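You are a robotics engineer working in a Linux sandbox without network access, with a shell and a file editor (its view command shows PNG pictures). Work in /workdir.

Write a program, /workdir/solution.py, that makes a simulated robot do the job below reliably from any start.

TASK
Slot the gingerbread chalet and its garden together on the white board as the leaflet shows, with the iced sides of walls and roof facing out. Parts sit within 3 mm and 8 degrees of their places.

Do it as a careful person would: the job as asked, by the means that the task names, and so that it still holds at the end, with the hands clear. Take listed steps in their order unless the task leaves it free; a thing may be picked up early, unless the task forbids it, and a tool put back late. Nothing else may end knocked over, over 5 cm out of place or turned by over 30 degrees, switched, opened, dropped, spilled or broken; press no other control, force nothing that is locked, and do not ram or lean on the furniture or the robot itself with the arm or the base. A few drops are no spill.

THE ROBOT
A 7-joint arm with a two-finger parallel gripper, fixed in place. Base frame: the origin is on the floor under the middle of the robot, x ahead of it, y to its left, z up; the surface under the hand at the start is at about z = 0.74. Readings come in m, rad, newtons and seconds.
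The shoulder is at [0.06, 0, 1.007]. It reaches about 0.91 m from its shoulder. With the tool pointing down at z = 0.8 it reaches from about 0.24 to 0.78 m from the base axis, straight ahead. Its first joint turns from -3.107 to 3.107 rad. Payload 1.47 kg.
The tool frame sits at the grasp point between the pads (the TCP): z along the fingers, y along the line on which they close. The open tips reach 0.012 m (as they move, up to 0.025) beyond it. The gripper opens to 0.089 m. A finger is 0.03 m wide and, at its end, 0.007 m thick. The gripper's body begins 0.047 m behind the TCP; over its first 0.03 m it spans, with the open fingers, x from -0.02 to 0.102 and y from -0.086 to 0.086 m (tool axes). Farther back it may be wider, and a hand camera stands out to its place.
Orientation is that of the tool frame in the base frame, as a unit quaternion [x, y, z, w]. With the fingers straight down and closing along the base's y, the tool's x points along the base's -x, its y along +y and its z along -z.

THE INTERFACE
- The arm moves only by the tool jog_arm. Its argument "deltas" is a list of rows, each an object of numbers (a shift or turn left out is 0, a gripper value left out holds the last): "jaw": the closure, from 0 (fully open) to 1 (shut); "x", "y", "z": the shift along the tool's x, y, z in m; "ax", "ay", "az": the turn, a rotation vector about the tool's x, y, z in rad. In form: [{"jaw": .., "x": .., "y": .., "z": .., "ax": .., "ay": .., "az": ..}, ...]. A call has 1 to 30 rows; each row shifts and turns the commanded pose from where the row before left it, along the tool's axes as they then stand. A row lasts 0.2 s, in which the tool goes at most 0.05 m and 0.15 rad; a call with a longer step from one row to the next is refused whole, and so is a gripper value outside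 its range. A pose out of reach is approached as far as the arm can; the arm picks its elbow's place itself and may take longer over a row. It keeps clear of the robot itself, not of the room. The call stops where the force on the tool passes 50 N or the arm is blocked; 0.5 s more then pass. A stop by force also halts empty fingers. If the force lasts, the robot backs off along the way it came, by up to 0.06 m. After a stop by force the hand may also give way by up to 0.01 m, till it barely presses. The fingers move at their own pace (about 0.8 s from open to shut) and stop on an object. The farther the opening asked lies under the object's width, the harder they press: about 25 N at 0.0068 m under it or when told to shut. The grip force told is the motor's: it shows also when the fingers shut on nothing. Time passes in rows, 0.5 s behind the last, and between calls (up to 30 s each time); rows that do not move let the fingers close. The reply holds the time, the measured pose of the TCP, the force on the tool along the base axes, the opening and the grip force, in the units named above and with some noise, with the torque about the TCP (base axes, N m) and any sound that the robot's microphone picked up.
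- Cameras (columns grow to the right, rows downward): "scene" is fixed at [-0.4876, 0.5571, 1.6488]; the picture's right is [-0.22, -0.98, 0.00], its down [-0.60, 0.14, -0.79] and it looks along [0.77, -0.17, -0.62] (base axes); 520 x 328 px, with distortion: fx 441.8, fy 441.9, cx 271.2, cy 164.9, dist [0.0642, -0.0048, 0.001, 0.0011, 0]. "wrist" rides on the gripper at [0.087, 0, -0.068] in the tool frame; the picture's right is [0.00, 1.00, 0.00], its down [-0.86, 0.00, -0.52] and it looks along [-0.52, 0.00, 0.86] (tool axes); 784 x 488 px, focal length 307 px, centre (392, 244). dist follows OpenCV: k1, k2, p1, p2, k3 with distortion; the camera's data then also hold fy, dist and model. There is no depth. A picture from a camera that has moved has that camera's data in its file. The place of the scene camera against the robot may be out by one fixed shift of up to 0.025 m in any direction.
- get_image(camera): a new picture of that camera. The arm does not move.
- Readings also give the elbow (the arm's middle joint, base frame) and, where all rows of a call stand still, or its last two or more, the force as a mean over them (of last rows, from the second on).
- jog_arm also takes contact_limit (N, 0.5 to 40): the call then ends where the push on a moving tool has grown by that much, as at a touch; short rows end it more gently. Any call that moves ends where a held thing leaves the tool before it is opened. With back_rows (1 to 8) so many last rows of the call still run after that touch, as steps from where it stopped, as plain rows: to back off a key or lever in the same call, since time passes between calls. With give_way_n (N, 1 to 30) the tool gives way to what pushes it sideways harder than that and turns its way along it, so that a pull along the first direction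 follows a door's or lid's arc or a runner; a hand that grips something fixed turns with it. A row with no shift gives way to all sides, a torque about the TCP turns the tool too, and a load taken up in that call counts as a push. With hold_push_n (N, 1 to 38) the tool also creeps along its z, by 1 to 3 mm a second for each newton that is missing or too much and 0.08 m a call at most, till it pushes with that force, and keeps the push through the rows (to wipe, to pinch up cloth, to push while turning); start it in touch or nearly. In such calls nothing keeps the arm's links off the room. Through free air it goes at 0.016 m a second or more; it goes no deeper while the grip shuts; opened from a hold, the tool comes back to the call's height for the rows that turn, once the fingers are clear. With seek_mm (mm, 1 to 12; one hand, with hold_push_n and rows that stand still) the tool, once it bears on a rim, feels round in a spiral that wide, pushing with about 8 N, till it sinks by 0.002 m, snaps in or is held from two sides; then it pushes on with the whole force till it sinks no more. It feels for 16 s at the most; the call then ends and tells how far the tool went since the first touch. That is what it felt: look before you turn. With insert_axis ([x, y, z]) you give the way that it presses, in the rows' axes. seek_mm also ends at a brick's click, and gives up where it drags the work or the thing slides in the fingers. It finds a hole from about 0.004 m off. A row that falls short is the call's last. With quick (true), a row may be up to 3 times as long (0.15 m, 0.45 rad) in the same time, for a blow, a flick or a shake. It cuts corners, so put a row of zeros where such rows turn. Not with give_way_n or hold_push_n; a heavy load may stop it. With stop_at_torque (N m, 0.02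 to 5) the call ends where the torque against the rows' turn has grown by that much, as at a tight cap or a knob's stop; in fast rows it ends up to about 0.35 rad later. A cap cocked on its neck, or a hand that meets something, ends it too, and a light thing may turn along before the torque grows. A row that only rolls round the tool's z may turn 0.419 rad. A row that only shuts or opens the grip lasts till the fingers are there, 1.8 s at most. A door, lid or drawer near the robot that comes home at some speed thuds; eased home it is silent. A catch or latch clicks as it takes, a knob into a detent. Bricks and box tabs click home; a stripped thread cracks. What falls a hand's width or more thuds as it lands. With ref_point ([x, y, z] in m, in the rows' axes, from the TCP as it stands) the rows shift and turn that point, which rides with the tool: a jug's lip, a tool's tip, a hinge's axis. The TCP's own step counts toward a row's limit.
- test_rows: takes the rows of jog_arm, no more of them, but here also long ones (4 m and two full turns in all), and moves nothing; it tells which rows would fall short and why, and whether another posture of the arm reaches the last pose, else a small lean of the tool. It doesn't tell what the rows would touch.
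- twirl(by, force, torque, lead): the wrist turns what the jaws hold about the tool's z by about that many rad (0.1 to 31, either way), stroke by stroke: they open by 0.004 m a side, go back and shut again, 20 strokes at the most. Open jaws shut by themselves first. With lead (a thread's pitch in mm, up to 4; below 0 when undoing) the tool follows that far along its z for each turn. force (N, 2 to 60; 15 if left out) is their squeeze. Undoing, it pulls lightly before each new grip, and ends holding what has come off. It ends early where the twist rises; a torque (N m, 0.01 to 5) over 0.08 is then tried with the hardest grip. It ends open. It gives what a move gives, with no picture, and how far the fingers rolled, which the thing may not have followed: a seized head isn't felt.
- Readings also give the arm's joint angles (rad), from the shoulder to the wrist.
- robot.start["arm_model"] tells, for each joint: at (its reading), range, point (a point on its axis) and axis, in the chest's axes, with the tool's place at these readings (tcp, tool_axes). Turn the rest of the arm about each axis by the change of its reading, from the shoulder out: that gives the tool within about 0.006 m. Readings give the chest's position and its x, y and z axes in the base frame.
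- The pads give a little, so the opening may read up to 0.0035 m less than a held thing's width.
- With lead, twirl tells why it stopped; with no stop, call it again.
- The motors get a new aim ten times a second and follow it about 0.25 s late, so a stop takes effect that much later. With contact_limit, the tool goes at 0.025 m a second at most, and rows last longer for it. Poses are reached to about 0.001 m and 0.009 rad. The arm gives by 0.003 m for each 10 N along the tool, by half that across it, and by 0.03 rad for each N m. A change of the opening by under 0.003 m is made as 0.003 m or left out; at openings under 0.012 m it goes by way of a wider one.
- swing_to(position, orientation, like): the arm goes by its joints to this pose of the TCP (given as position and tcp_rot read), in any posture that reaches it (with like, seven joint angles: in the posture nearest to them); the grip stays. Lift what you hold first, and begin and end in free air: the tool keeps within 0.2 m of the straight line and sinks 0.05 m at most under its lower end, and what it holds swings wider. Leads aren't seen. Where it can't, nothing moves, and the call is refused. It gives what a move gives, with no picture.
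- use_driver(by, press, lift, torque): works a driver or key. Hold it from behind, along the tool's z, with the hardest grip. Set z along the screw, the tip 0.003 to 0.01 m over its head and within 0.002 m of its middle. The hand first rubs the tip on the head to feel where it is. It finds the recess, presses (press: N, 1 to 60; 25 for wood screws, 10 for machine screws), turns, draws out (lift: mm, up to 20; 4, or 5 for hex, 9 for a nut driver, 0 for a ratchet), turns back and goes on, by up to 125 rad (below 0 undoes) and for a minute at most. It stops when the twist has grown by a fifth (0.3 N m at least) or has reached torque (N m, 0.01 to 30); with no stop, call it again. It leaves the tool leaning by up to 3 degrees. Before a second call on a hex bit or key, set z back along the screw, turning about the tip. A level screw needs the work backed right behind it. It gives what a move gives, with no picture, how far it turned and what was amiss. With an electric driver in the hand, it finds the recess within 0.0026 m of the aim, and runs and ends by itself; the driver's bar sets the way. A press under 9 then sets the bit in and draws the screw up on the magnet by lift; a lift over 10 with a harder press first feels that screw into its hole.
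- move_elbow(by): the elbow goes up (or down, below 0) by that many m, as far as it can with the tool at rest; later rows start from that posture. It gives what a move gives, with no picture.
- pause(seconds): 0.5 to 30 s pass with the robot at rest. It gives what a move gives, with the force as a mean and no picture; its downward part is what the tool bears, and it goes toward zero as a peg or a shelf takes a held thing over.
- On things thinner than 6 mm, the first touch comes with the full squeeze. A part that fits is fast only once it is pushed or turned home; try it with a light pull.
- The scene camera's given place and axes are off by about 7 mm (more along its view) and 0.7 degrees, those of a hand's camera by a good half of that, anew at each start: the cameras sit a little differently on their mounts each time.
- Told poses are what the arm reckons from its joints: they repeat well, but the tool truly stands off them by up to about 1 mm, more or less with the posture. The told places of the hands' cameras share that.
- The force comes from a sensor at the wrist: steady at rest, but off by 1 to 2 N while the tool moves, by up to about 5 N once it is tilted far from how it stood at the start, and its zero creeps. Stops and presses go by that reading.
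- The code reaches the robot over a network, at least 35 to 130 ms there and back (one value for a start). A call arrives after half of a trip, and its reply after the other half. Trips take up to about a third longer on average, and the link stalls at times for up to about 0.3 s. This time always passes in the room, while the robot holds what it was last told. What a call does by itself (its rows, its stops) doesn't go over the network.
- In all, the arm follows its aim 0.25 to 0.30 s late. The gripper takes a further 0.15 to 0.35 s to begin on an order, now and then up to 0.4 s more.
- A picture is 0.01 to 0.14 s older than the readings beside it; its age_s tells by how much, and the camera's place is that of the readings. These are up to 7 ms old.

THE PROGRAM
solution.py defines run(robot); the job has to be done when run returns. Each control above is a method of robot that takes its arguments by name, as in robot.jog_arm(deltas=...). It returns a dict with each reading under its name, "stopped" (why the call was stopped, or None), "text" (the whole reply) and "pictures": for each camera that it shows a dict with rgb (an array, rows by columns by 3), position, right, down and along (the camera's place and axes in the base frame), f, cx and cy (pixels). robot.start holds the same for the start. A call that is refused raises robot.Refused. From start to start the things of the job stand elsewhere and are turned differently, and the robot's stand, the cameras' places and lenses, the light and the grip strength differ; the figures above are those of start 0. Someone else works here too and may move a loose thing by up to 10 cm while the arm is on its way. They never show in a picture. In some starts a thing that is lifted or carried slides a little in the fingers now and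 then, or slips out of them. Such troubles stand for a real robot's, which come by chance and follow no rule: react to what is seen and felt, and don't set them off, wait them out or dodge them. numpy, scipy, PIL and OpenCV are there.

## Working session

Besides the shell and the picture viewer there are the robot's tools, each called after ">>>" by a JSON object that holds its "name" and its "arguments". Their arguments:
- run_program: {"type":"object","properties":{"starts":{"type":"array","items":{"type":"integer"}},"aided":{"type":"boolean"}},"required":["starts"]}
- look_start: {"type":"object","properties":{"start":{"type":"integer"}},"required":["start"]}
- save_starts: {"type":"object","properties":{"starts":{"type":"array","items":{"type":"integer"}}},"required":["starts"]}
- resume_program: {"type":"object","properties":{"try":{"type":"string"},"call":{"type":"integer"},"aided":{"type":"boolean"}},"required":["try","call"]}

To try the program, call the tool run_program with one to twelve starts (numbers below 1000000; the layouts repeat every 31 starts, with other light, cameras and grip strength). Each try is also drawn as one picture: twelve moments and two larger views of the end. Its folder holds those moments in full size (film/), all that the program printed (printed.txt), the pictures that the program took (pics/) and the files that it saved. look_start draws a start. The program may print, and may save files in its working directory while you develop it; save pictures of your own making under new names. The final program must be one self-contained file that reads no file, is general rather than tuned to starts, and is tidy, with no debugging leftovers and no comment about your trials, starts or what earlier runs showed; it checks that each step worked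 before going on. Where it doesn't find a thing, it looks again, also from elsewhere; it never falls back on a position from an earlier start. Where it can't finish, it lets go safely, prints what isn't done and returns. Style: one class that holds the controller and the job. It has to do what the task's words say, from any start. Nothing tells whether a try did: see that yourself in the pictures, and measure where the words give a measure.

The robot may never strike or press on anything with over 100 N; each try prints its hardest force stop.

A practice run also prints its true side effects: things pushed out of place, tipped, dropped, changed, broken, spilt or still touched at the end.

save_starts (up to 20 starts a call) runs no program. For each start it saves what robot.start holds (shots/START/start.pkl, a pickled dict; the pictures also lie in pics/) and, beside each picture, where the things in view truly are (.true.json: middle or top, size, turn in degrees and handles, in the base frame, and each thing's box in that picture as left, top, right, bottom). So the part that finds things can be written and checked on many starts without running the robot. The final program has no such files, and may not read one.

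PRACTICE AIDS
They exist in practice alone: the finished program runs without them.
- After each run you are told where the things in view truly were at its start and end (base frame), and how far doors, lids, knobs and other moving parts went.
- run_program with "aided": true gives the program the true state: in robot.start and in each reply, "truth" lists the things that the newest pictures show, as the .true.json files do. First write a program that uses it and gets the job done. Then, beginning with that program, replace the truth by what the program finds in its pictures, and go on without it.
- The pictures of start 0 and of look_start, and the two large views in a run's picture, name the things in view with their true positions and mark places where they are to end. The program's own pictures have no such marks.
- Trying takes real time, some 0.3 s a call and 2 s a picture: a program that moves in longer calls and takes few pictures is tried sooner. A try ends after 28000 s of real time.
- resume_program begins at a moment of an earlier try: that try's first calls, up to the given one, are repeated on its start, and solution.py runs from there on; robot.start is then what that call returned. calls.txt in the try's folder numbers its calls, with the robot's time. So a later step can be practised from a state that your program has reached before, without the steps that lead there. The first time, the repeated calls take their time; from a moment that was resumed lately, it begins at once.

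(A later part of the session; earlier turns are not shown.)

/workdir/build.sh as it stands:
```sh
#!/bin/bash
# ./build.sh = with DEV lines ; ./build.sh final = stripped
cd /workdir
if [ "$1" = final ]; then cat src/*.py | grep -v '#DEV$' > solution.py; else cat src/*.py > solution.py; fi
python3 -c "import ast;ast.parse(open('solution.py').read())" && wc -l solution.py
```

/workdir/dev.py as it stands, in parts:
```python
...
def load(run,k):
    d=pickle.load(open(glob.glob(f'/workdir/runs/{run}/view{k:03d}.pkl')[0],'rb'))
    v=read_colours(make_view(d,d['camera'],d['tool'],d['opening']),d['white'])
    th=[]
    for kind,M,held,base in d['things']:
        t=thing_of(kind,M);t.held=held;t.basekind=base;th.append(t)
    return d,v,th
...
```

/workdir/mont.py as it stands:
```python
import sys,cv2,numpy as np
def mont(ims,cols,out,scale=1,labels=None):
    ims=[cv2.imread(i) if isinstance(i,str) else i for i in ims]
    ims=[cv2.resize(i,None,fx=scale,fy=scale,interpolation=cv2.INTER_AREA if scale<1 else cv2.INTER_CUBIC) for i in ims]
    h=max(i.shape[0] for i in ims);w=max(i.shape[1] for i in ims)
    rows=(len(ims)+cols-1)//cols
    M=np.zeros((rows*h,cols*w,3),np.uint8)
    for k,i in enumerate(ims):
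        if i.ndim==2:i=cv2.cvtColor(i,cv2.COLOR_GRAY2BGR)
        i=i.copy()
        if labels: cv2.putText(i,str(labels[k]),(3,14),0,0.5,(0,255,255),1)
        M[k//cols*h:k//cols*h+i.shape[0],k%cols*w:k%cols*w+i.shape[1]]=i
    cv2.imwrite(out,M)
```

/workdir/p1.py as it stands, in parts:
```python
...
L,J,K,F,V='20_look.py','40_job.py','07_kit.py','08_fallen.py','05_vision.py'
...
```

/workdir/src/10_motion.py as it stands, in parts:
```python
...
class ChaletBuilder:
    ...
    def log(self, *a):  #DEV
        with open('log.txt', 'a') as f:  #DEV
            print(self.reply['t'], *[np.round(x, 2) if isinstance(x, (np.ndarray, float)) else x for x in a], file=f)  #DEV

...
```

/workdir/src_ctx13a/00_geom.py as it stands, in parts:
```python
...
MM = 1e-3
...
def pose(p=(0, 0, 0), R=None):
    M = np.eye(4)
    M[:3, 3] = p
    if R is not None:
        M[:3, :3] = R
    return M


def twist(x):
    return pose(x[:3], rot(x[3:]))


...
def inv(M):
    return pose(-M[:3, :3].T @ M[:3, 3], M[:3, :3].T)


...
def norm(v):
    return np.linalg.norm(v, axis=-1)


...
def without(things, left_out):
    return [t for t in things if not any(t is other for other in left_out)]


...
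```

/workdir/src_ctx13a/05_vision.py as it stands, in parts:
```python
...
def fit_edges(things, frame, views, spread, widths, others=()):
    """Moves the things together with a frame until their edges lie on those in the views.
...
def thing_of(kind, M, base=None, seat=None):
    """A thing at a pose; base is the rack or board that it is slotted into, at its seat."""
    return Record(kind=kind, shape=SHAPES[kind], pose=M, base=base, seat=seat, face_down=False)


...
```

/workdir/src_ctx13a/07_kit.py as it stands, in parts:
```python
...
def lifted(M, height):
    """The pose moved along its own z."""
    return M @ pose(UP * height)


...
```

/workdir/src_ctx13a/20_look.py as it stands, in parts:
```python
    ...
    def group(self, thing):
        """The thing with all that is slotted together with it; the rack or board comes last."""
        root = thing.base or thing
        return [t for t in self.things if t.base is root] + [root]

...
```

```bash
cd /workdir && cat runs/047_start335/log.txt | sed 's/  */ /g' | cut -c1-170 | awk 'NR<=50'
```

```text
728.8 view 1
728.8 grip [ 0.8 -0.05 0.56 1.03 -17.55 1.73] 136 0.91 0.64 -0.9
728.8 track board [ 0.45 -0.05 -0.16 4.93 5.14 0.06] 553 0.87 0.88 True
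728.8 anchor [-0.4 0.25 0.12 -0.29 -1.47 -0.67] 94 0.82
728.8 held err [-0.5 -0.4 -0.3] tilt 28 yaw -40.0 board err [-0.3 1.1 1. ] tilt 0 yaw 140.0 to go [ 0.1 11.21 52.02 -4.92 -14.37 0.74]
731.1 view 2
731.1 grip [ 0.19 0.07 1.08 -0.41 -12.27 0.26] 136 0.86 0.82 -0.57
731.1 track board [-0.08 0.13 0.46 1.15 0.19 -0.13] 559 0.9 0.85 True
731.1 anchor [-0.09 -0.08 -0.34 -1.77 0. -2.02] 80 0.81
731.1 held err [ 0.4 -0.6 -0.6] tilt 29 yaw -40.0 board err [-0.3 0.9 1.5] tilt 0 yaw 140.0 to go [ 0.07 0.42 25.78 6.62 -10.36 0.92]
733.8 creep 9.64 [-0.35 0.24 -0.22] [0. 0. 0.] 2.2 m
734.6 creep 8.58 [0.13 0.02 0.05] [ 0. -0.19 -0.29] 2.9 
736.5 creep 7.72 [ 0.34 -0.15 0.19] [ 0.03 -0.01 -0.01] 2.2 m
737.3 creep 7.69 [ 0.35 -0.06 0.16] [-0.01 0.15 0.07] 2.2 
738.2 creep 5.9 [-0.21 0.09 -0.12] [ 0.2 -0.08 0.26] 3.0 
739.0 creep 5.05 [-0.01 -0.38 0.13] [-0.14 -0.16 0.21] 2.9 
739.8 creep 3.45 [0.26 0.23 0.03] [ 0.18 0.07 -0.34] 2.4 
740.6 creep 3.66 [0.19 0.19 0.01] [0.35 0.06 0.03] 2.2 
742.5 creep 2.93 [-0.55 -0.53 -0.04] [-0.42 0.13 0.65] 1.9 m
744.4 creep 1.82 [-0.25 0.03 -0.11] [-0.68 0.18 0.92] 2.5 m
746.2 creep 1.18 [0.08 0.03 0.02] [-0.02 -0.16 1.43] 2.1 m
748.1 creep 0.95 [ 0.2 0.44 -0.07] [-0.62 0.52 0.46] 2.6 m
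750.0 creep 0.86 [-0.07 0.67 -0.26] [-0.34 0.32 0.41] 2.2 m
751.9 creep 0.34 [ 0.22 0.61 -0.12] [ 0.31 -0.22 1.64] 1.9 m
753.7 creep 0.06 [-0.17 -0.03 -0.06] [-0.7 0.28 0.62] 3.0 m
753.7 view 3
753.7 grip [ 1.000e-02 -4.900e-01 -2.010e+00 1.350e+00 -1.099e+01 5.300e-01] 123 0.91 0.99 -0.12
753.7 track board [-0.36 -0.13 0.47 5.69 -1.48 0.03] 551 0.77 0.78 True
753.7 anchor [-0.07 0. -0.22 -0.27 -4. -0.32] 92 0.8
753.7 held err [ 0.1 -0.7 -0.3] tilt 29 yaw -40.0 board err [0.1 0.8 1.9] tilt 0 yaw 140.0 to go [ 0.29 -0.12 5.13 0.02 2.26 -2.76]
753.7 DOWN plank [0. 0. 0.] 5.13 short 6.0
758.5 view 4
758.5 track board [ 0.74 -0.07 0.16 -6.84 1.25 0.48] 857 0.85 0.79 True
758.5 anchor [ 0.09 0.4 -0.9 1.24 2.92 -1.72] 106 0.71
758.5 misfit plank [ 0.32 -1.32 3.19 34.81 1.33 2.53] 179 [0.85, 0.85, 0.86, 0.86] err [ 2.6 -1.6 -3.2] tilt 50 yaw -40.0
766.7 creep 18.28 [-0.33 -0.36 -0.01] [0. 0. 0.] 22.4 m
767.5 creep 17.02 [-0.08 0.25 -0.12] [ 0.24 -0.12 -0.06] 22.9 
768.3 creep 16.17 [ 0.23 -0.41 0.24] [-0.11 -0.3 0.15] 22.4 
769.1 creep 16.09 [ 0.36 -0.33 0.26] [ 0.11 -0.14 -0.08] 22.4 
770.0 creep 14.61 [-0. 0.11 -0.04] [ 0.09 -0.21 0.14] 22.9 
770.8 creep 13.66 [ 0.14 -0.48 0.22] [-0.13 -0.07 0.21] 22.9 
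771.6 creep 13.06 [ 0.05 0.64 -0.2 ] [ 0.1 0.15 -0.13] 22.8 
772.4 creep 12.22 [0.36 0.28 0.05] [ 0.18 0.22 -0.21] 23.0 
774.3 creep 11.21 [-0.37 -0.33 -0.04] [-0.02 0.09 0.19] 23.1 m
776.4 creep 10.72 [0.1 0.02 0.04] [-0.96 1.07 2.16] 22.9 m
776.4 PRESSED 6.22
785.3 creep 14.68 [0.07 0.03 0.02] [0. 0. 0.] 22.7 m
786.1 creep 13.53 [-0.41 -0.52 0.01] [ 0.18 -0.04 -0.12] 22.5 
786.9 creep 12.28 [-0.06 -0.1 0.01] [0.04 0.07 0.1 ] 23.0 
787.8 creep 12.46 [-0.13 -0.05 -0.03] [-0.26 0.05 0.08] 23.0 
```

```bash
cd /workdir && cat > t74.py <<'EOF'
exec(open('/workdir/dev.py').read())
import re
def cases(run):
    last=None;L=open(f'/workdir/runs/{run}/log.txt').read().split('\n')
    for i,l in enumerate(L):
        m=re.match(r'\S+ view (\d+)',l)
        if m: last=int(m.group(1))
        if 'misfit plank' in l and 'share' not in L[i-1]: yield last,l
for run in ['046_start335','047_start335']+[r.split('/')[-1] for r in sorted(glob.glob('runs/039_start*'))]:
    out=[]
    for k,l in cases(run):
        d,v,th=load(run,k)
        p=min((t for t in th if t.kind=='plank'),key=lambda t:norm((inv(t.pose)@d['tool'])[:2,3])+1-abs(t.pose[:3,2]@d['tool'][:3,2]));fr=p.pose;o=without(th,[p])
        F=lambda M:fit_edges([thing_of('plank',M)],M,[v],[MM,MM,2*MM,.03,.03,.015],[3*MM,2*MM,MM],o)
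        a=max((F(lifted(fr,h*MM)) for h in (0,3,6,9)),key=lambda f:f.support-10*abs((inv(fr)@f.frame)[2,3]))
        c=[F(fr@twist([0,0,5*MM,s*.43*np.sign(fr[2,1]),0,0])) for s in (1,-1)]
        out.append(f"t{l.split('tilt ')[1].split()[0]} {a.support:.2f}/z{(inv(fr)@a.frame)[2,3]*1000:.1f}/x{a.crosswise:.2f} c{c[0].support:.2f}/x{c[0].crosswise:.2f} {c[1].support:.2f}")
    print(run[-3:],' | '.join(out))
EOF
./build.sh; python3 t74.py
```

```text
2257 solution.py
335 t52 0.82/z2.1/x0.53 c0.90/x0.97 0.43
335 t50 0.85/z3.1/x0.58 c0.93/x0.97 0.77
206 t28 0.92/z-0.6/x0.92 c0.83/x0.50 0.80 | t28 0.94/z-0.5/x0.92 c0.78/x0.64 0.79 | t28 0.97/z-0.0/x0.98 c0.79/x0.66 0.85 | t28 0.94/z-0.5/x0.92 c0.80/x0.61 0.79
211 t28 0.71/z0.7/x0.65 c0.64/x0.36 0.61 | t28 0.77/z-0.3/x0.77 c0.61/x0.29 0.62 | t28 0.75/z0.4/x0.66 c0.66/x0.41 0.68 | t28 0.80/z-0.8/x0.73 c0.66/x0.43 0.68
212 t28 0.97/z-0.4/x0.95 c0.80/x0.59 0.85 | t28 0.97/z0.6/x0.98 c0.81/x0.65 0.81 | t28 0.98/z1.0/x0.80 c0.78/x0.57 0.83 | t28 0.96/z-0.7/x0.96 c0.84/x0.69 0.89
213 t28 0.93/z-1.2/x0.92 c0.78/x0.60 0.81 | t28 0.89/z-0.4/x0.72 c0.72/x0.47 0.73 | t28 0.88/z0.0/x0.78 c0.77/x0.54 0.84 | t28 0.88/z-0.7/x0.71 c0.78/x0.57 0.82
214 t28 0.90/z-0.1/x0.85 c0.69/x0.46 0.68 | t28 0.87/z-0.7/x0.91 c0.69/x0.54 0.68 | t28 0.84/z-0.1/x0.93 c0.65/x0.48 0.73 | t28 0.86/z0.4/x0.80 c0.76/x0.58 0.72
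215 t28 0.92/z-0.2/x0.98 c0.75/x0.54 0.74 | t28 0.96/z-0.2/x0.95 c0.76/x0.57 0.77 | t28 0.96/z-0.2/x0.97 c0.63/x0.50 0.82 | t28 0.91/z-0.5/x0.84 c0.79/x0.59 0.77
216 t28 0.95/z-0.9/x0.97 c0.76/x0.56 0.85 | t28 0.94/z1.0/x0.94 c0.78/x0.59 0.81 | t28 0.95/z0.1/x0.97 c0.77/x0.62 0.75 | t28 0.97/z-0.9/x0.98 c0.80/x0.60 0.85
217 t28 0.89/z-0.7/x0.92 c0.74/x0.60 0.73 | t28 0.87/z0.0/x0.75 c0.67/x0.43 0.75 | t28 0.86/z-0.3/x0.78 c0.77/x0.55 0.74 | t28 0.91/z-1.1/x0.97 c0.78/x0.60 0.81
```

```bash
cd /workdir && ls && wc -l src/*.py && md5sum solution.py final_043.py && diff -r src src_ctx13a; cat build.sh ed.py
```

```text
B1.npy
asides.py
base.py
build.sh
c316.pkl
cal0.py
cases.pkl
dev.py
dr.sh
drops.py
e1.py
e10.py
e11.py
e12.py
e13.py
e14.py
e15.py
e16.py
e17.py
e18.py
e19.py
e2.py
e20.py
e3.py
e4.py
e5.py
e6.py
e7.py
e8.py
e9.py
ed.py
exp.sh
final_043.py
firseqs.pkl
grips.pkl
jt.py
lg.sh
m2.py
m3.py
m4.py
meas.py
mk.sh
mont.py
mv.py
o1.txt
o2.txt
old_fingering.txt
old_grip.txt
p1.py
p2.py
p3.py
pics
pm.py
resume.sh
runs
s1.pkl
s2.pkl
seqs.pkl
seqs2.pkl
shots
slides.py
solution.py
src
src_ctx10a
src_ctx10b
src_ctx12a
src_ctx13a
src_ctx3
src_ctx5
src_ctx7a
src_ctx8a
src_ctx8b
start0
t0.py
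t1.py
t10.py
t11.py
t12.py
t13.py
t14.py
t15.py
t16.py
t17.py
t18.py
t19.py
t2.py
t20.py
t21.py
t22.py
t23.py
t24.py
t25.py
t26.py
t27.py
t28.py
t29.py
t3.py
t30.py
t31.py
t32.py
t33.py
t34.py
t35.py
t36.py
t37.py
t38.py
t39.py
t4.py
t40.py
t41.py
t42.py
t43.py
t44.py
t45.py
t46.py
t47.py
t48.py
t49.py
t5.py
t50.py
t51.py
t52.py
t53.py
t54.py
t55.py
t56.py
t57.py
t58.py
t59.py
t6.py
t60.py
t61.py
t62.py
t63.py
t64.py
t65.py
t66.py
t67.py
t68.py
t69.py
t7.py
t70.py
t71.py
t72.py
t73.py
t74.py
t8.py
t9.py
tab.py
v
vis0.py
x1.npy
   279 src/00_geom.py
   323 src/05_vision.py
   293 src/07_kit.py
   107 src/08_fallen.py
   288 src/10_motion.py
   332 src/20_look.py
   205 src/30_plan.py
   430 src/40_job.py
  2257 total
4489f505dc08f7e4403c34c2b5950833  solution.py
98c408b11a520676cae61c450431eab2  final_043.py
diff -r src/10_motion.py src_ctx13a/10_motion.py
168c168
<     def creep(self, goal, way, limit, leeway=0.0, free=None):
---
>     def creep(self, goal, way, limit, leeway=0.0):
171,172c171
<         At a slanting touch it steps aside, within the leeway, instead of going on.  If it begins in touch,
<         it is told the force that the free hand reads."""
---
>         At a slanting touch it steps aside, within the leeway, instead of going on."""
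177c176
<         free, asides, first = self.force if free is None else free, 0, goal[:3, 3]
---
>         free, asides, first = self.force, 0, goal[:3, 3]
diff -r src/40_job.py src_ctx13a/40_job.py
117,120c117,118
<     def press(self, part, frame, height, rub):
<         """Pushes a part down its seat with the closed fingertips; returns how high it felt in the end.
< 
<         While it stays high they rub it across in steps of this shift, which rights a part that is cocked."""
---
>     def press(self, part, frame, height):
>         """Pushes a part down its seat with the closed fingertips; returns how high it felt in the end."""
125c123
<         start, end = shifted(goal, axis * (height + 0.004)), shifted(goal, -axis * 4.5 * MM)
---
>         start = shifted(goal, axis * (height + 0.004))
128,129d125
<         self.rest()
<         free = self.force
131,137c127
<         felt = self.creep(end, -axis, 2.5) - 4.5 * MM
<         for _ in range(9):
<             if felt < 1.5 * MM or not rub.any() or norm(self.force - free) > 5:
<                 break
<             self.move(shifted(self.aim, rub))
<             end = shifted(end, rub)
<             felt = self.creep(end, -axis, 1.0, free=free) - 4.5 * MM
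---
>         felt = self.creep(shifted(goal, -axis * 4.5 * MM), -axis, 2.5) - 4.5 * MM
150,152c140,141
<         uphill = np.copysign(MM, frame[2, 1]) * frame[:3, 1] * (part.kind in LONG)
<         for side in (0, 1, -1, 1):
<             height = self.press(part, frame, height, side * uphill)
---
>         for _ in range(3):
>             height = self.press(part, frame, height)
#!/bin/bash
# ./build.sh = with DEV lines ; ./build.sh final = stripped
cd /workdir
if [ "$1" = final ]; then cat src/*.py | grep -v '#DEV$' > solution.py; else cat src/*.py > solution.py; fi
python3 -c "import ast;ast.parse(open('solution.py').read())" && wc -l solution.py
def sub(f,a,b):
    s=open('/workdir/src/'+f).read();assert s.count(a)==1,(f,a,s.count(a));open('/workdir/src/'+f,'w').write(s.replace(a,b))
def cut(f,a,b,new):
    s=open('/workdir/src/'+f).read();assert s.count(a)==1,(f,a,s.count(a));i=s.index(a);j=s.index(b,i) if b else len(s);open('/workdir/src/'+f,'w').write(s[:i]+new+s[j:])
```

```bash
cd /workdir && cat src/40_job.py
```

```text
    # ------------------------------------------------------------------ handling

    def clasp(self, part, width):
        """Closes on a part just hard enough to carry it, since all the parts are soft.

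        The fingers land a little differently each time, so they try again rather than ask for more.
        Walls and gables, and a fir from edge to edge, give least; they get the most patience."""
        way, edgewise = HANDLING[part.kind], part.kind in FIRS and width > 2 * HANDLING[part.kind].width
        pinch, firm, patience, stride = ((0.7 * MM, 1.5, 3, 0.5 * MM) if edgewise else
                                         (way.pinch, 2.6, 9, MM) if part.kind in ICED else (way.pinch, 1.9, 1, MM))
        weak, least = 0, 0.75 * min(way.width, width)
        for _ in range(24):
            self.set_jaw(width - pinch)
            self.log('clasp', self.opening * 1000, self.squeeze, self.force)  #DEV
            if self.squeeze > 7:
                width += 0.2 * MM
            elif self.squeeze > (firm if weak < 7 else min(firm, 1.9)):
                return
            elif self.squeeze < 0.35 * min(firm, 1.9) and width > way.width + MM:
                width -= stride
            else:
                weak += 1
                width -= 0.3 * MM * (weak > patience)
            self.set_jaw(width + 2 * ROOM)
            if width < least:
                break
        raise Astray(part)

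    def check_hold(self):
        if self.held is not None and (self.squeeze < 0.8 or self.reply["stopped"]):
            self.rest()
            self.log('hold?', self.opening * 1000, self.squeeze)  #DEV
            if self.squeeze < 0.8:
                raise Trouble(f"the {self.held.kind} slipped out of the fingers")

    def overlap(self, part, M, axis):
        """How far the hand at this pose has to go along the axis to be past the part."""
        return (cloud([part]) @ axis).max() - (hand_corners(M, self.opening) @ axis).min()

    def pick(self, take):
        """Takes a part after measuring it from above and again from close by."""
        part, axis = take.part, take.axis
        goal = part.pose @ inv(take.grip)
        self.mind_posture()
        self.set_jaw(take.width + 2 * ROOM)
        over = self.overlap(part, goal, axis) + 0.02
        over, out = (max(over, SLANT), SLANT) if axis[2] < 0.95 else (over, 0.018)
        self.travel(shifted(goal, axis * over))
        views = []
        for close in (False, True):
            views.append(self.look())
            if not self.track(part, views if part.kind in SMALL else views[-1:]) and (close or axis[2] > 0.95):
                raise Astray(part)
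            self.log('  pick', self.versus(part))  #DEV
            goal = part.pose @ inv(take.grip)
            self.descend(shifted(goal, axis * 3 * MM) if close else within_reach(shifted(goal, axis * over)), part)
        if self.creep(goal, -axis, 1.5) > 0.5 * MM:
            self.move(shifted(self.aim, axis * 1.5 * MM))
        self.clasp(part, take.width)
        self.grip = squared(inv(self.tool) @ part.pose, part.kind)
        self.origin = thing_of(part.kind, part.pose, part.base, part.base and inv(part.base.pose) @ part.pose)
        if part.kind in LONG and not self.fallen(part):
            self.vacant.append(part.pose)
        self.held, self.held_width, part.base, part.seat = part, take.width, None, None
        if not self.move(within_reach(shifted(self.aim, axis * out)), step=0.004, limit=5):
            self.check_hold()
            raise Trouble(f"the {part.kind} does not come free")
        self.check_hold()

    def insert(self, plan):
        """Feels the held part into its seat, shifted or turned a little each time that it stays on the rim."""
        part, way = self.held, HANDLING[self.held.kind]

        def above(height):
            return lifted(frame, height) @ plan.turn @ inv(self.grip)

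        def measure(first=False, touched=False):
            self.check_hold()
            view = self.look()
            self.measure_grip(view, first, touched)
            found = self.measure_seat(view, part.kind, plan.base, plan.seat)
            self.log('  held', self.versus(part), 'board', self.versus(plan.base), 'to go', untwist(inv(found @ plan.turn) @ part.pose) * 1000)  #DEV
            return found

        frame, rim = plan.base.pose @ plan.seat, way.entry
        self.travel(above(rim + 0.025))
        frame = measure(first=True)
        self.descend(above(rim + 0.018))
        grip = self.grip
        for nudge in NUDGES:
            frame = measure(touched=nudge.any())
            axis, across = frame[:3, 2], self.tool[:3, 1]
            frame = shifted(frame, nudge[:2] @ [np.cross(axis, across), across]) @ pose(R=rot(0, 0, nudge[2]))
            self.descend(above(rim + 0.004))
            self.creep(above(plan.short - 2.5 * MM), -axis, *((1.0, 2 * MM) if part.kind in SMALL else (1.6, 3.5 * MM)))
            reckoned, frame = part.pose, measure(touched=True)
            height = max((inv(frame) @ M)[2, 3] for M in (reckoned, part.pose))
            self.log('  DOWN', part.kind, nudge * 1000, height * 1000, 'short', plan.short * 1000)  #DEV
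            if height < max(way.guided, plan.short + 0.7 * MM):
                return axis
            rim = min(way.entry, height + 0.003)
            self.move(shifted(self.aim, axis * (rim + 0.008 - height)), step=0.004)
            if norm(rotvec(inv(grip) @ self.grip)) > 0.2:
                break
        raise Trouble(f"the {part.kind} does not go in")

    def release(self, axis):
        """Opens the fingers a little and draws them back; a plank first slides down between them."""
        part, width = self.held, max(self.held_width, self.opening)
        for room in (1.5 * MM, 7 * MM)[part.kind != "plank":]:
            self.set_jaw(width + room)
        self.held = None
        self.move(within_reach(shifted(self.aim, axis * max(0.05, self.overlap(part, self.tool, axis) + 0.012))),
                  step=0.01, settle=1)

    def press(self, part, frame, height, rub):
        """Pushes a part down its seat with the closed fingertips; returns how high it felt in the end.

        While it stays high they rub it across in steps of this shift, which rights a part that is cocked."""
        self.set_jaw(0.0)
        axis, top = frame[:3, 2], lifted(frame, part.shape.points[:, 2].max() + tip_length(0.0))
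        goals = [top @ pose(R=downward(turn) @ rot(0, pitch, 0)) for turn in (0, PI) for pitch in (0, -0.2, 0.2)]
        goal = min(goals, key=lambda M: strain(M) + norm(rotvec(inv(self.tool) @ M)))
        start, end = shifted(goal, axis * (height + 0.004)), shifted(goal, -axis * 4.5 * MM)
        self.travel(shifted(start, axis * 0.02))
        self.descend(shifted(start, axis * 0.02))
        self.rest()
        free = self.force
        self.descend(start)
        felt = self.creep(end, -axis, 2.5) - 4.5 * MM
        for _ in range(9):
            if felt < 1.5 * MM or not rub.any() or norm(self.force - free) > 5:
                break
            self.move(shifted(self.aim, rub))
            end = shifted(end, rub)
            felt = self.creep(end, -axis, 1.0, free=free) - 4.5 * MM
        self.log('  PRESSED', felt * 1000)  #DEV
        self.move(within_reach(shifted(self.aim, axis * 0.04)), step=0.01, settle=1)
        return felt

    def secure(self, part):
        """Checks that a part which was let go is down in its seat, and presses it down if in doubt."""
        view = self.look()
        frame = self.measure_seat(view, part.kind, part.base, part.seat)
        if self.sits(part, frame, [view], 0.72, 1.8 * MM):
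            return
        way = HANDLING[part.kind]
        height = max(way.guided, way.short) + 3 * MM
        uphill = np.copysign(MM, frame[2, 1]) * frame[:3, 1] * (part.kind in LONG)
        for side in (0, 1, -1, 1):
            height = self.press(part, frame, height, side * uphill)
            if -4 * MM < height < 1.5 * MM:
                return
            if height < 0:
                break
        part.base, part.seat, part.pose = None, None, lifted(frame, max(height, 0.0))
        if height < 0 or part.kind in SMALL or part.kind in LONG:
            raise Astray(part)
        raise Trouble(f"the {part.kind} sticks above its seat")

    def place(self, plan):
        """Puts the held part on its seat; it stays in the hand if the board or rack has to be found again."""
        part = self.held
        try:
            axis = self.insert(plan)
        except Astray:
            self.relocate(plan.base)
            axis = self.insert(plan)
        self.release(axis)
        part.pose = plan.base.pose @ plan.seat @ plan.turn
        if part.kind in SMALL and plan.base is not self.board:
            self.relocate(part)
        else:
            part.base, part.seat = plan.base, plan.seat @ plan.turn
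            self.secure(part)

    def set_down(self, M):
        """Lowers the held part onto the table at this pose and lets it go."""
        part, goal = self.held, M @ inv(self.grip)
        self.travel(goal)
        self.descend(shifted(goal, UP * 0.02))
        self.creep(shifted(goal, -UP * 3 * MM), -UP, 0.5)
        self.release(UP)
        part.pose = M

    def put_back(self):
        """Returns the held part to its slot, or lays it on a free spot if it was loose or did not go back before."""
        part, origin = self.held, self.origin
        if origin.base is not None:
            slot = Record(base=origin.base, seat=origin.seat, turn=np.eye(4), short=0.0)
            origin.base = None if part.kind in RESTS else origin.base
            return self.place(slot)
        lying = resting(part.kind, np.eye(3) if part.kind in LONG else origin.pose[:3, :3]).pose
        places = [origin.pose] + [spot @ lying for spot in self.spots(part)] * int(part.kind in RESTS)
        self.set_down(min(places, key=lambda M: self.room_to_lay(part, M, [M @ inv(self.grip)], self.opening)))

    def drag(self, part):
        """Slides a lying part, with the closed fingertips on its top, to where it is easier to take."""
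        shift = self.plan_drag(part)
        self.log('DRAG', shift)  #DEV
        if shift is None:
            return False
        self.mind_posture()
        self.set_jaw(0.0)
        for measured in (False, True):
            touch = self.fingering(part, shift)
            if touch is None:
                raise Trouble(f"the {part.kind} is out of reach")
            self.travel(lifted(touch, -SLANT))
            self.descend(lifted(touch, -SLANT))
            if not measured and not self.track(part, [self.look()]):
                raise Astray(part)
        self.descend(lifted(shifted(touch, UP * 4 * MM), -6 * MM))
        self.descend(shifted(touch, UP * 5 * MM))
        count = int(np.ceil(norm(shift) / 0.02))
        for _ in range(count):
            self.creep(shifted(self.aim, UP * -14 * MM), -UP, 2.5)
            self.move(shifted(self.aim, shift / count), step=0.005)
            part.pose = shifted(part.pose, shift / count)
            if not self.move(shifted(self.aim, UP * 2 * MM)):
                break
        self.move(within_reach(shifted(self.aim, UP * 0.01)), step=0.005)
        self.set_jaw(0.012)
        self.move(within_reach(shifted(self.aim, UP * 0.04)), step=0.02)
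        self.relocate(part)
        return True

    def stop_over(self, part, anyway=False):
        """Lifts a part out to a free spot, where it can be taken properly."""
        plan = self.plan_stopover(part, anyway)
        self.log('STOPOVER', plan and (plan[0].cost, plan[0].crowding, plan[0].width, plan[0].axis, plan[1][:3, 3]))  #DEV
        if plan:
            self.pick(plan[0])
            self.set_down(plan[1])
            self.relocate(part)
        return plan is not None

    def turn_over(self, plank):
        """Lays a plank that is face down on a free spot, face up."""
        plan = self.plan_turnover(plank) if plank.face_down else None
        self.log('TURNOVER', plan and (plan[0].cost, plan[0].crowding, plan[1][:3, 3]))  #DEV
        if plan:
            take, spot = plan
            path = turning_path(spot)
            self.pick(take)
            self.travel(path[0])
            self.descend(shifted(path[0], UP * 0.01))
            self.move(*path, step=0.005, turn=0.04, limit=8)
            self.release(UP)
            plank.pose = spot
            self.relocate(plank)
        return plan is not None

    def park(self, part):
        """Stands a loose part in a free slot of a rack."""
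        plan = self.plan_parking(part)
        if plan:
            self.carry(plan)
        return plan is not None

    def move_aside(self, part):
        return (part.kind in SMALL and self.park(part)) or self.stop_over(part, anyway=True)

    # ------------------------------------------------------------------ the job

    def steps_left(self):
        """The steps of the leaflet that are not done, each with its seats that are still empty."""
        for name, kind, seats in STEPS:
            taken = [t.seat[:3, 3] for t in self.things if t.kind == kind and t.base and t.base is self.board]
            empty = [place for place in seats if all(norm(place[:3, 3] - other) > MM for other in taken)]
            if empty:
                yield Record(name=name, kind=kind, seats=empty)

    def open_seats(self, kind):
        """The seats that parts of this kind are to fill next."""
        return next((step.seats for step in self.steps_left() if step.kind == kind), [])

    def fallen(self, part):
        """Whether a big part is neither in a rack nor flat and face up on the table."""
        if part.kind in LONG:
            return part.face_down or part.pose[2, 3] > self.table + 3 * MM
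        return part.base is None and part.kind not in SMALL

    def carry(self, plan):
        self.log('PLAN', plan.take.part.kind, plan.cost, plan.short * 1000, untwist(plan.take.grip), plan.base.kind)  #DEV
        self.pick(plan.take)
        self.place(plan)

    def advance(self, kind):
        """Puts a part of this kind on its seat, or makes way for that; a fallen part comes first."""
        parts = [t for t in self.things if t.kind == kind and t.base is not self.board]
        if self.lost_house() or not parts:
            self.sweep()
            if self.lost_house() or not any(t.kind == kind and t.base is not self.board for t in self.things):
                raise Lost("board" if self.lost_house() else kind)
            return
        if kind == "plank" and any(self.park(small) for place in self.open_seats(kind)
                                   for small in self.small_ones_by(thing_of(kind, self.board.pose @ place), 0.035)):
            return
        parts = [part for part in parts if self.fallen(part)] or parts
        plan = cheapest(self.plan_onward(part) for part in parts
                        if self.fallen(part) or not self.small_ones_by(part, 3 * MM))
        remedies = [(remedy, small) for part in parts if not self.fallen(part)
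                    for small in self.small_ones_by(part, 0.04) for remedy in (self.park, self.stop_over)]
        for part in parts:
            flat = kind in LONG and not self.fallen(part)
            ways = (self.drag, self.stop_over) if flat else (self.turn_over, self.stop_over, self.drag)
            remedies += [(remedy, part) for remedy in ways if part.base is None]
        if plan is None:
            remedies += [(self.move_aside, other) for part in parts for other in self.neighbours(part)]
        if (plan is None or plan.cost > 11) and any(remedy(part) for remedy, part in remedies):
            return
        if plan is None:
            raise Astray(parts[0])
        self.carry(plan)

    def recover(self, trouble):
        """Empties the hand after a step that went wrong and looks for what is no longer where it was."""
        print(trouble)
        self.log('TROUBLE', trouble)  #DEV
        self.rest()
        part = self.held
        if part is not None and self.squeeze > 0.8:
            self.put_back()
            for doubtful in () if isinstance(trouble, Astray) else self.inspect():
                self.mend(doubtful)
        elif part is not None:
            self.held = None
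            self.back_off()
            self.relocate(part)
        else:
            self.back_off()
        if isinstance(trouble, Astray):
            self.relocate(trouble.thing)

    def back_off(self):
        """Draws the empty fingers back along themselves, and shuts them far enough to leave the camera a free view."""
        if self.tool[2, 3] < self.table + 0.2:
            self.move(within_reach(self.aim @ pose(-0.04 * UP)), step=0.01)
        self.move(within_reach(shifted(self.aim, UP * max(0.0, self.safe_height(self.aim) - self.aim[2, 3]))))
        self.set_jaw(0.012)

    def persist(self, action, finished):
        """Repeats an action until the work is finished, recovering from what goes wrong; False if it never is."""
        troubles, trouble = 0, None
        for _ in range(20):
            try:
                if trouble is not None:
                    self.recover(trouble)
                trouble = None
                self.checkpoint()  #DEV
                if finished():
                    return True
                action()
            except (Trouble, self.robot.Refused) as raised:
                troubles, trouble = troubles + (4 if isinstance(raised, Lost) else 1), raised
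                if troubles > 6:
                    print(trouble)
                    break
        return False

    def next_step(self):
        return next((step.name for step in self.steps_left()), None)

    def assemble(self):
        """Takes the steps in their order, going back to one that came undone; True once all are done."""
        for _ in range(3 * len(STEPS)):
            step = next(self.steps_left(), None)
            if step is None or not self.persist(lambda: self.advance(step.kind), lambda: self.next_step() != step.name):
                break
        return self.next_step() is None

    def inspect(self):
        """Looks at the chalet from all sides; returns the parts that do not show in their seats.

        The icing of the roof has edges enough to pass for a chimney, so that has to show its colours too."""
        views = self.close_views(apply(self.board.pose, [0, -0.01, 0.04]))
        self.track(self.board, views)

        def shows(part):
            self.log('  share', part.kind, colour_share(part, views, without(self.things, [part])))  #DEV
            return (self.sits(part, self.board.pose @ part.seat, views, 0.55, 3.5 * MM)
                    and (part.kind != "chimney" or colour_share(part, views, without(self.things, [part])) > 0.47))

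        return [part for part in self.group(self.board)[:-1] if part.kind not in ICED and not shows(part)]

    def mend(self, part):
        """Sees to a part that did not show in its seat.

        The roof may pass for the chimney from above, and half a fir for both by touch; these get a second look."""
        self.set_jaw(0.012)
        self.look_at(middle(part), 0.17, PI, 0.0)
        self.secure(part)
        if part.kind in ("chimney", "white_fir") and any(doubtful is part for doubtful in self.inspect()):
            part.base, part.seat = None, None
            raise Astray(part)

    def finish(self):
        """Checks the finished work and mends it; True if all is well in the end."""
        doubtful = []
        if not self.persist(lambda: doubtful.append(self.inspect()), lambda: bool(doubtful)):
            return False
        parts = doubtful[0]
        return self.persist(lambda: self.mend(parts.pop()), lambda: not parts) and self.assemble()

    def let_go(self):
        """Lays down what is still held and lifts the hand clear."""
        with contextlib.suppress(Trouble, self.robot.Refused):
            if self.held is not None:
                self.put_back()
        with contextlib.suppress(Trouble, self.robot.Refused):
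            if self.held is not None and self.squeeze > 0.8:
                self.creep(shifted(self.aim, UP * (self.table - self.aim[2, 3])), -UP, 1.0)
                self.release(UP)
            self.back_off()

    def build(self):
        self.take_posture()
        self.set_jaw(0.012)
        done = self.persist(self.survey, lambda: self.surveyed) and self.assemble() and self.finish()
        self.let_go()
        print("done" if done else "not done: " + (", ".join(step.name for step in self.steps_left()) or "final check"))

    def checkpoint(self):  #DEV
        __import__('pickle').dump({k: v for k, v in vars(self).items() if k not in ('robot', 'reply')}, open(f'state{self.reply["t"]:07.1f}.pkl', 'wb'))  #DEV


def run(robot):
    ChaletBuilder(robot).build()
```

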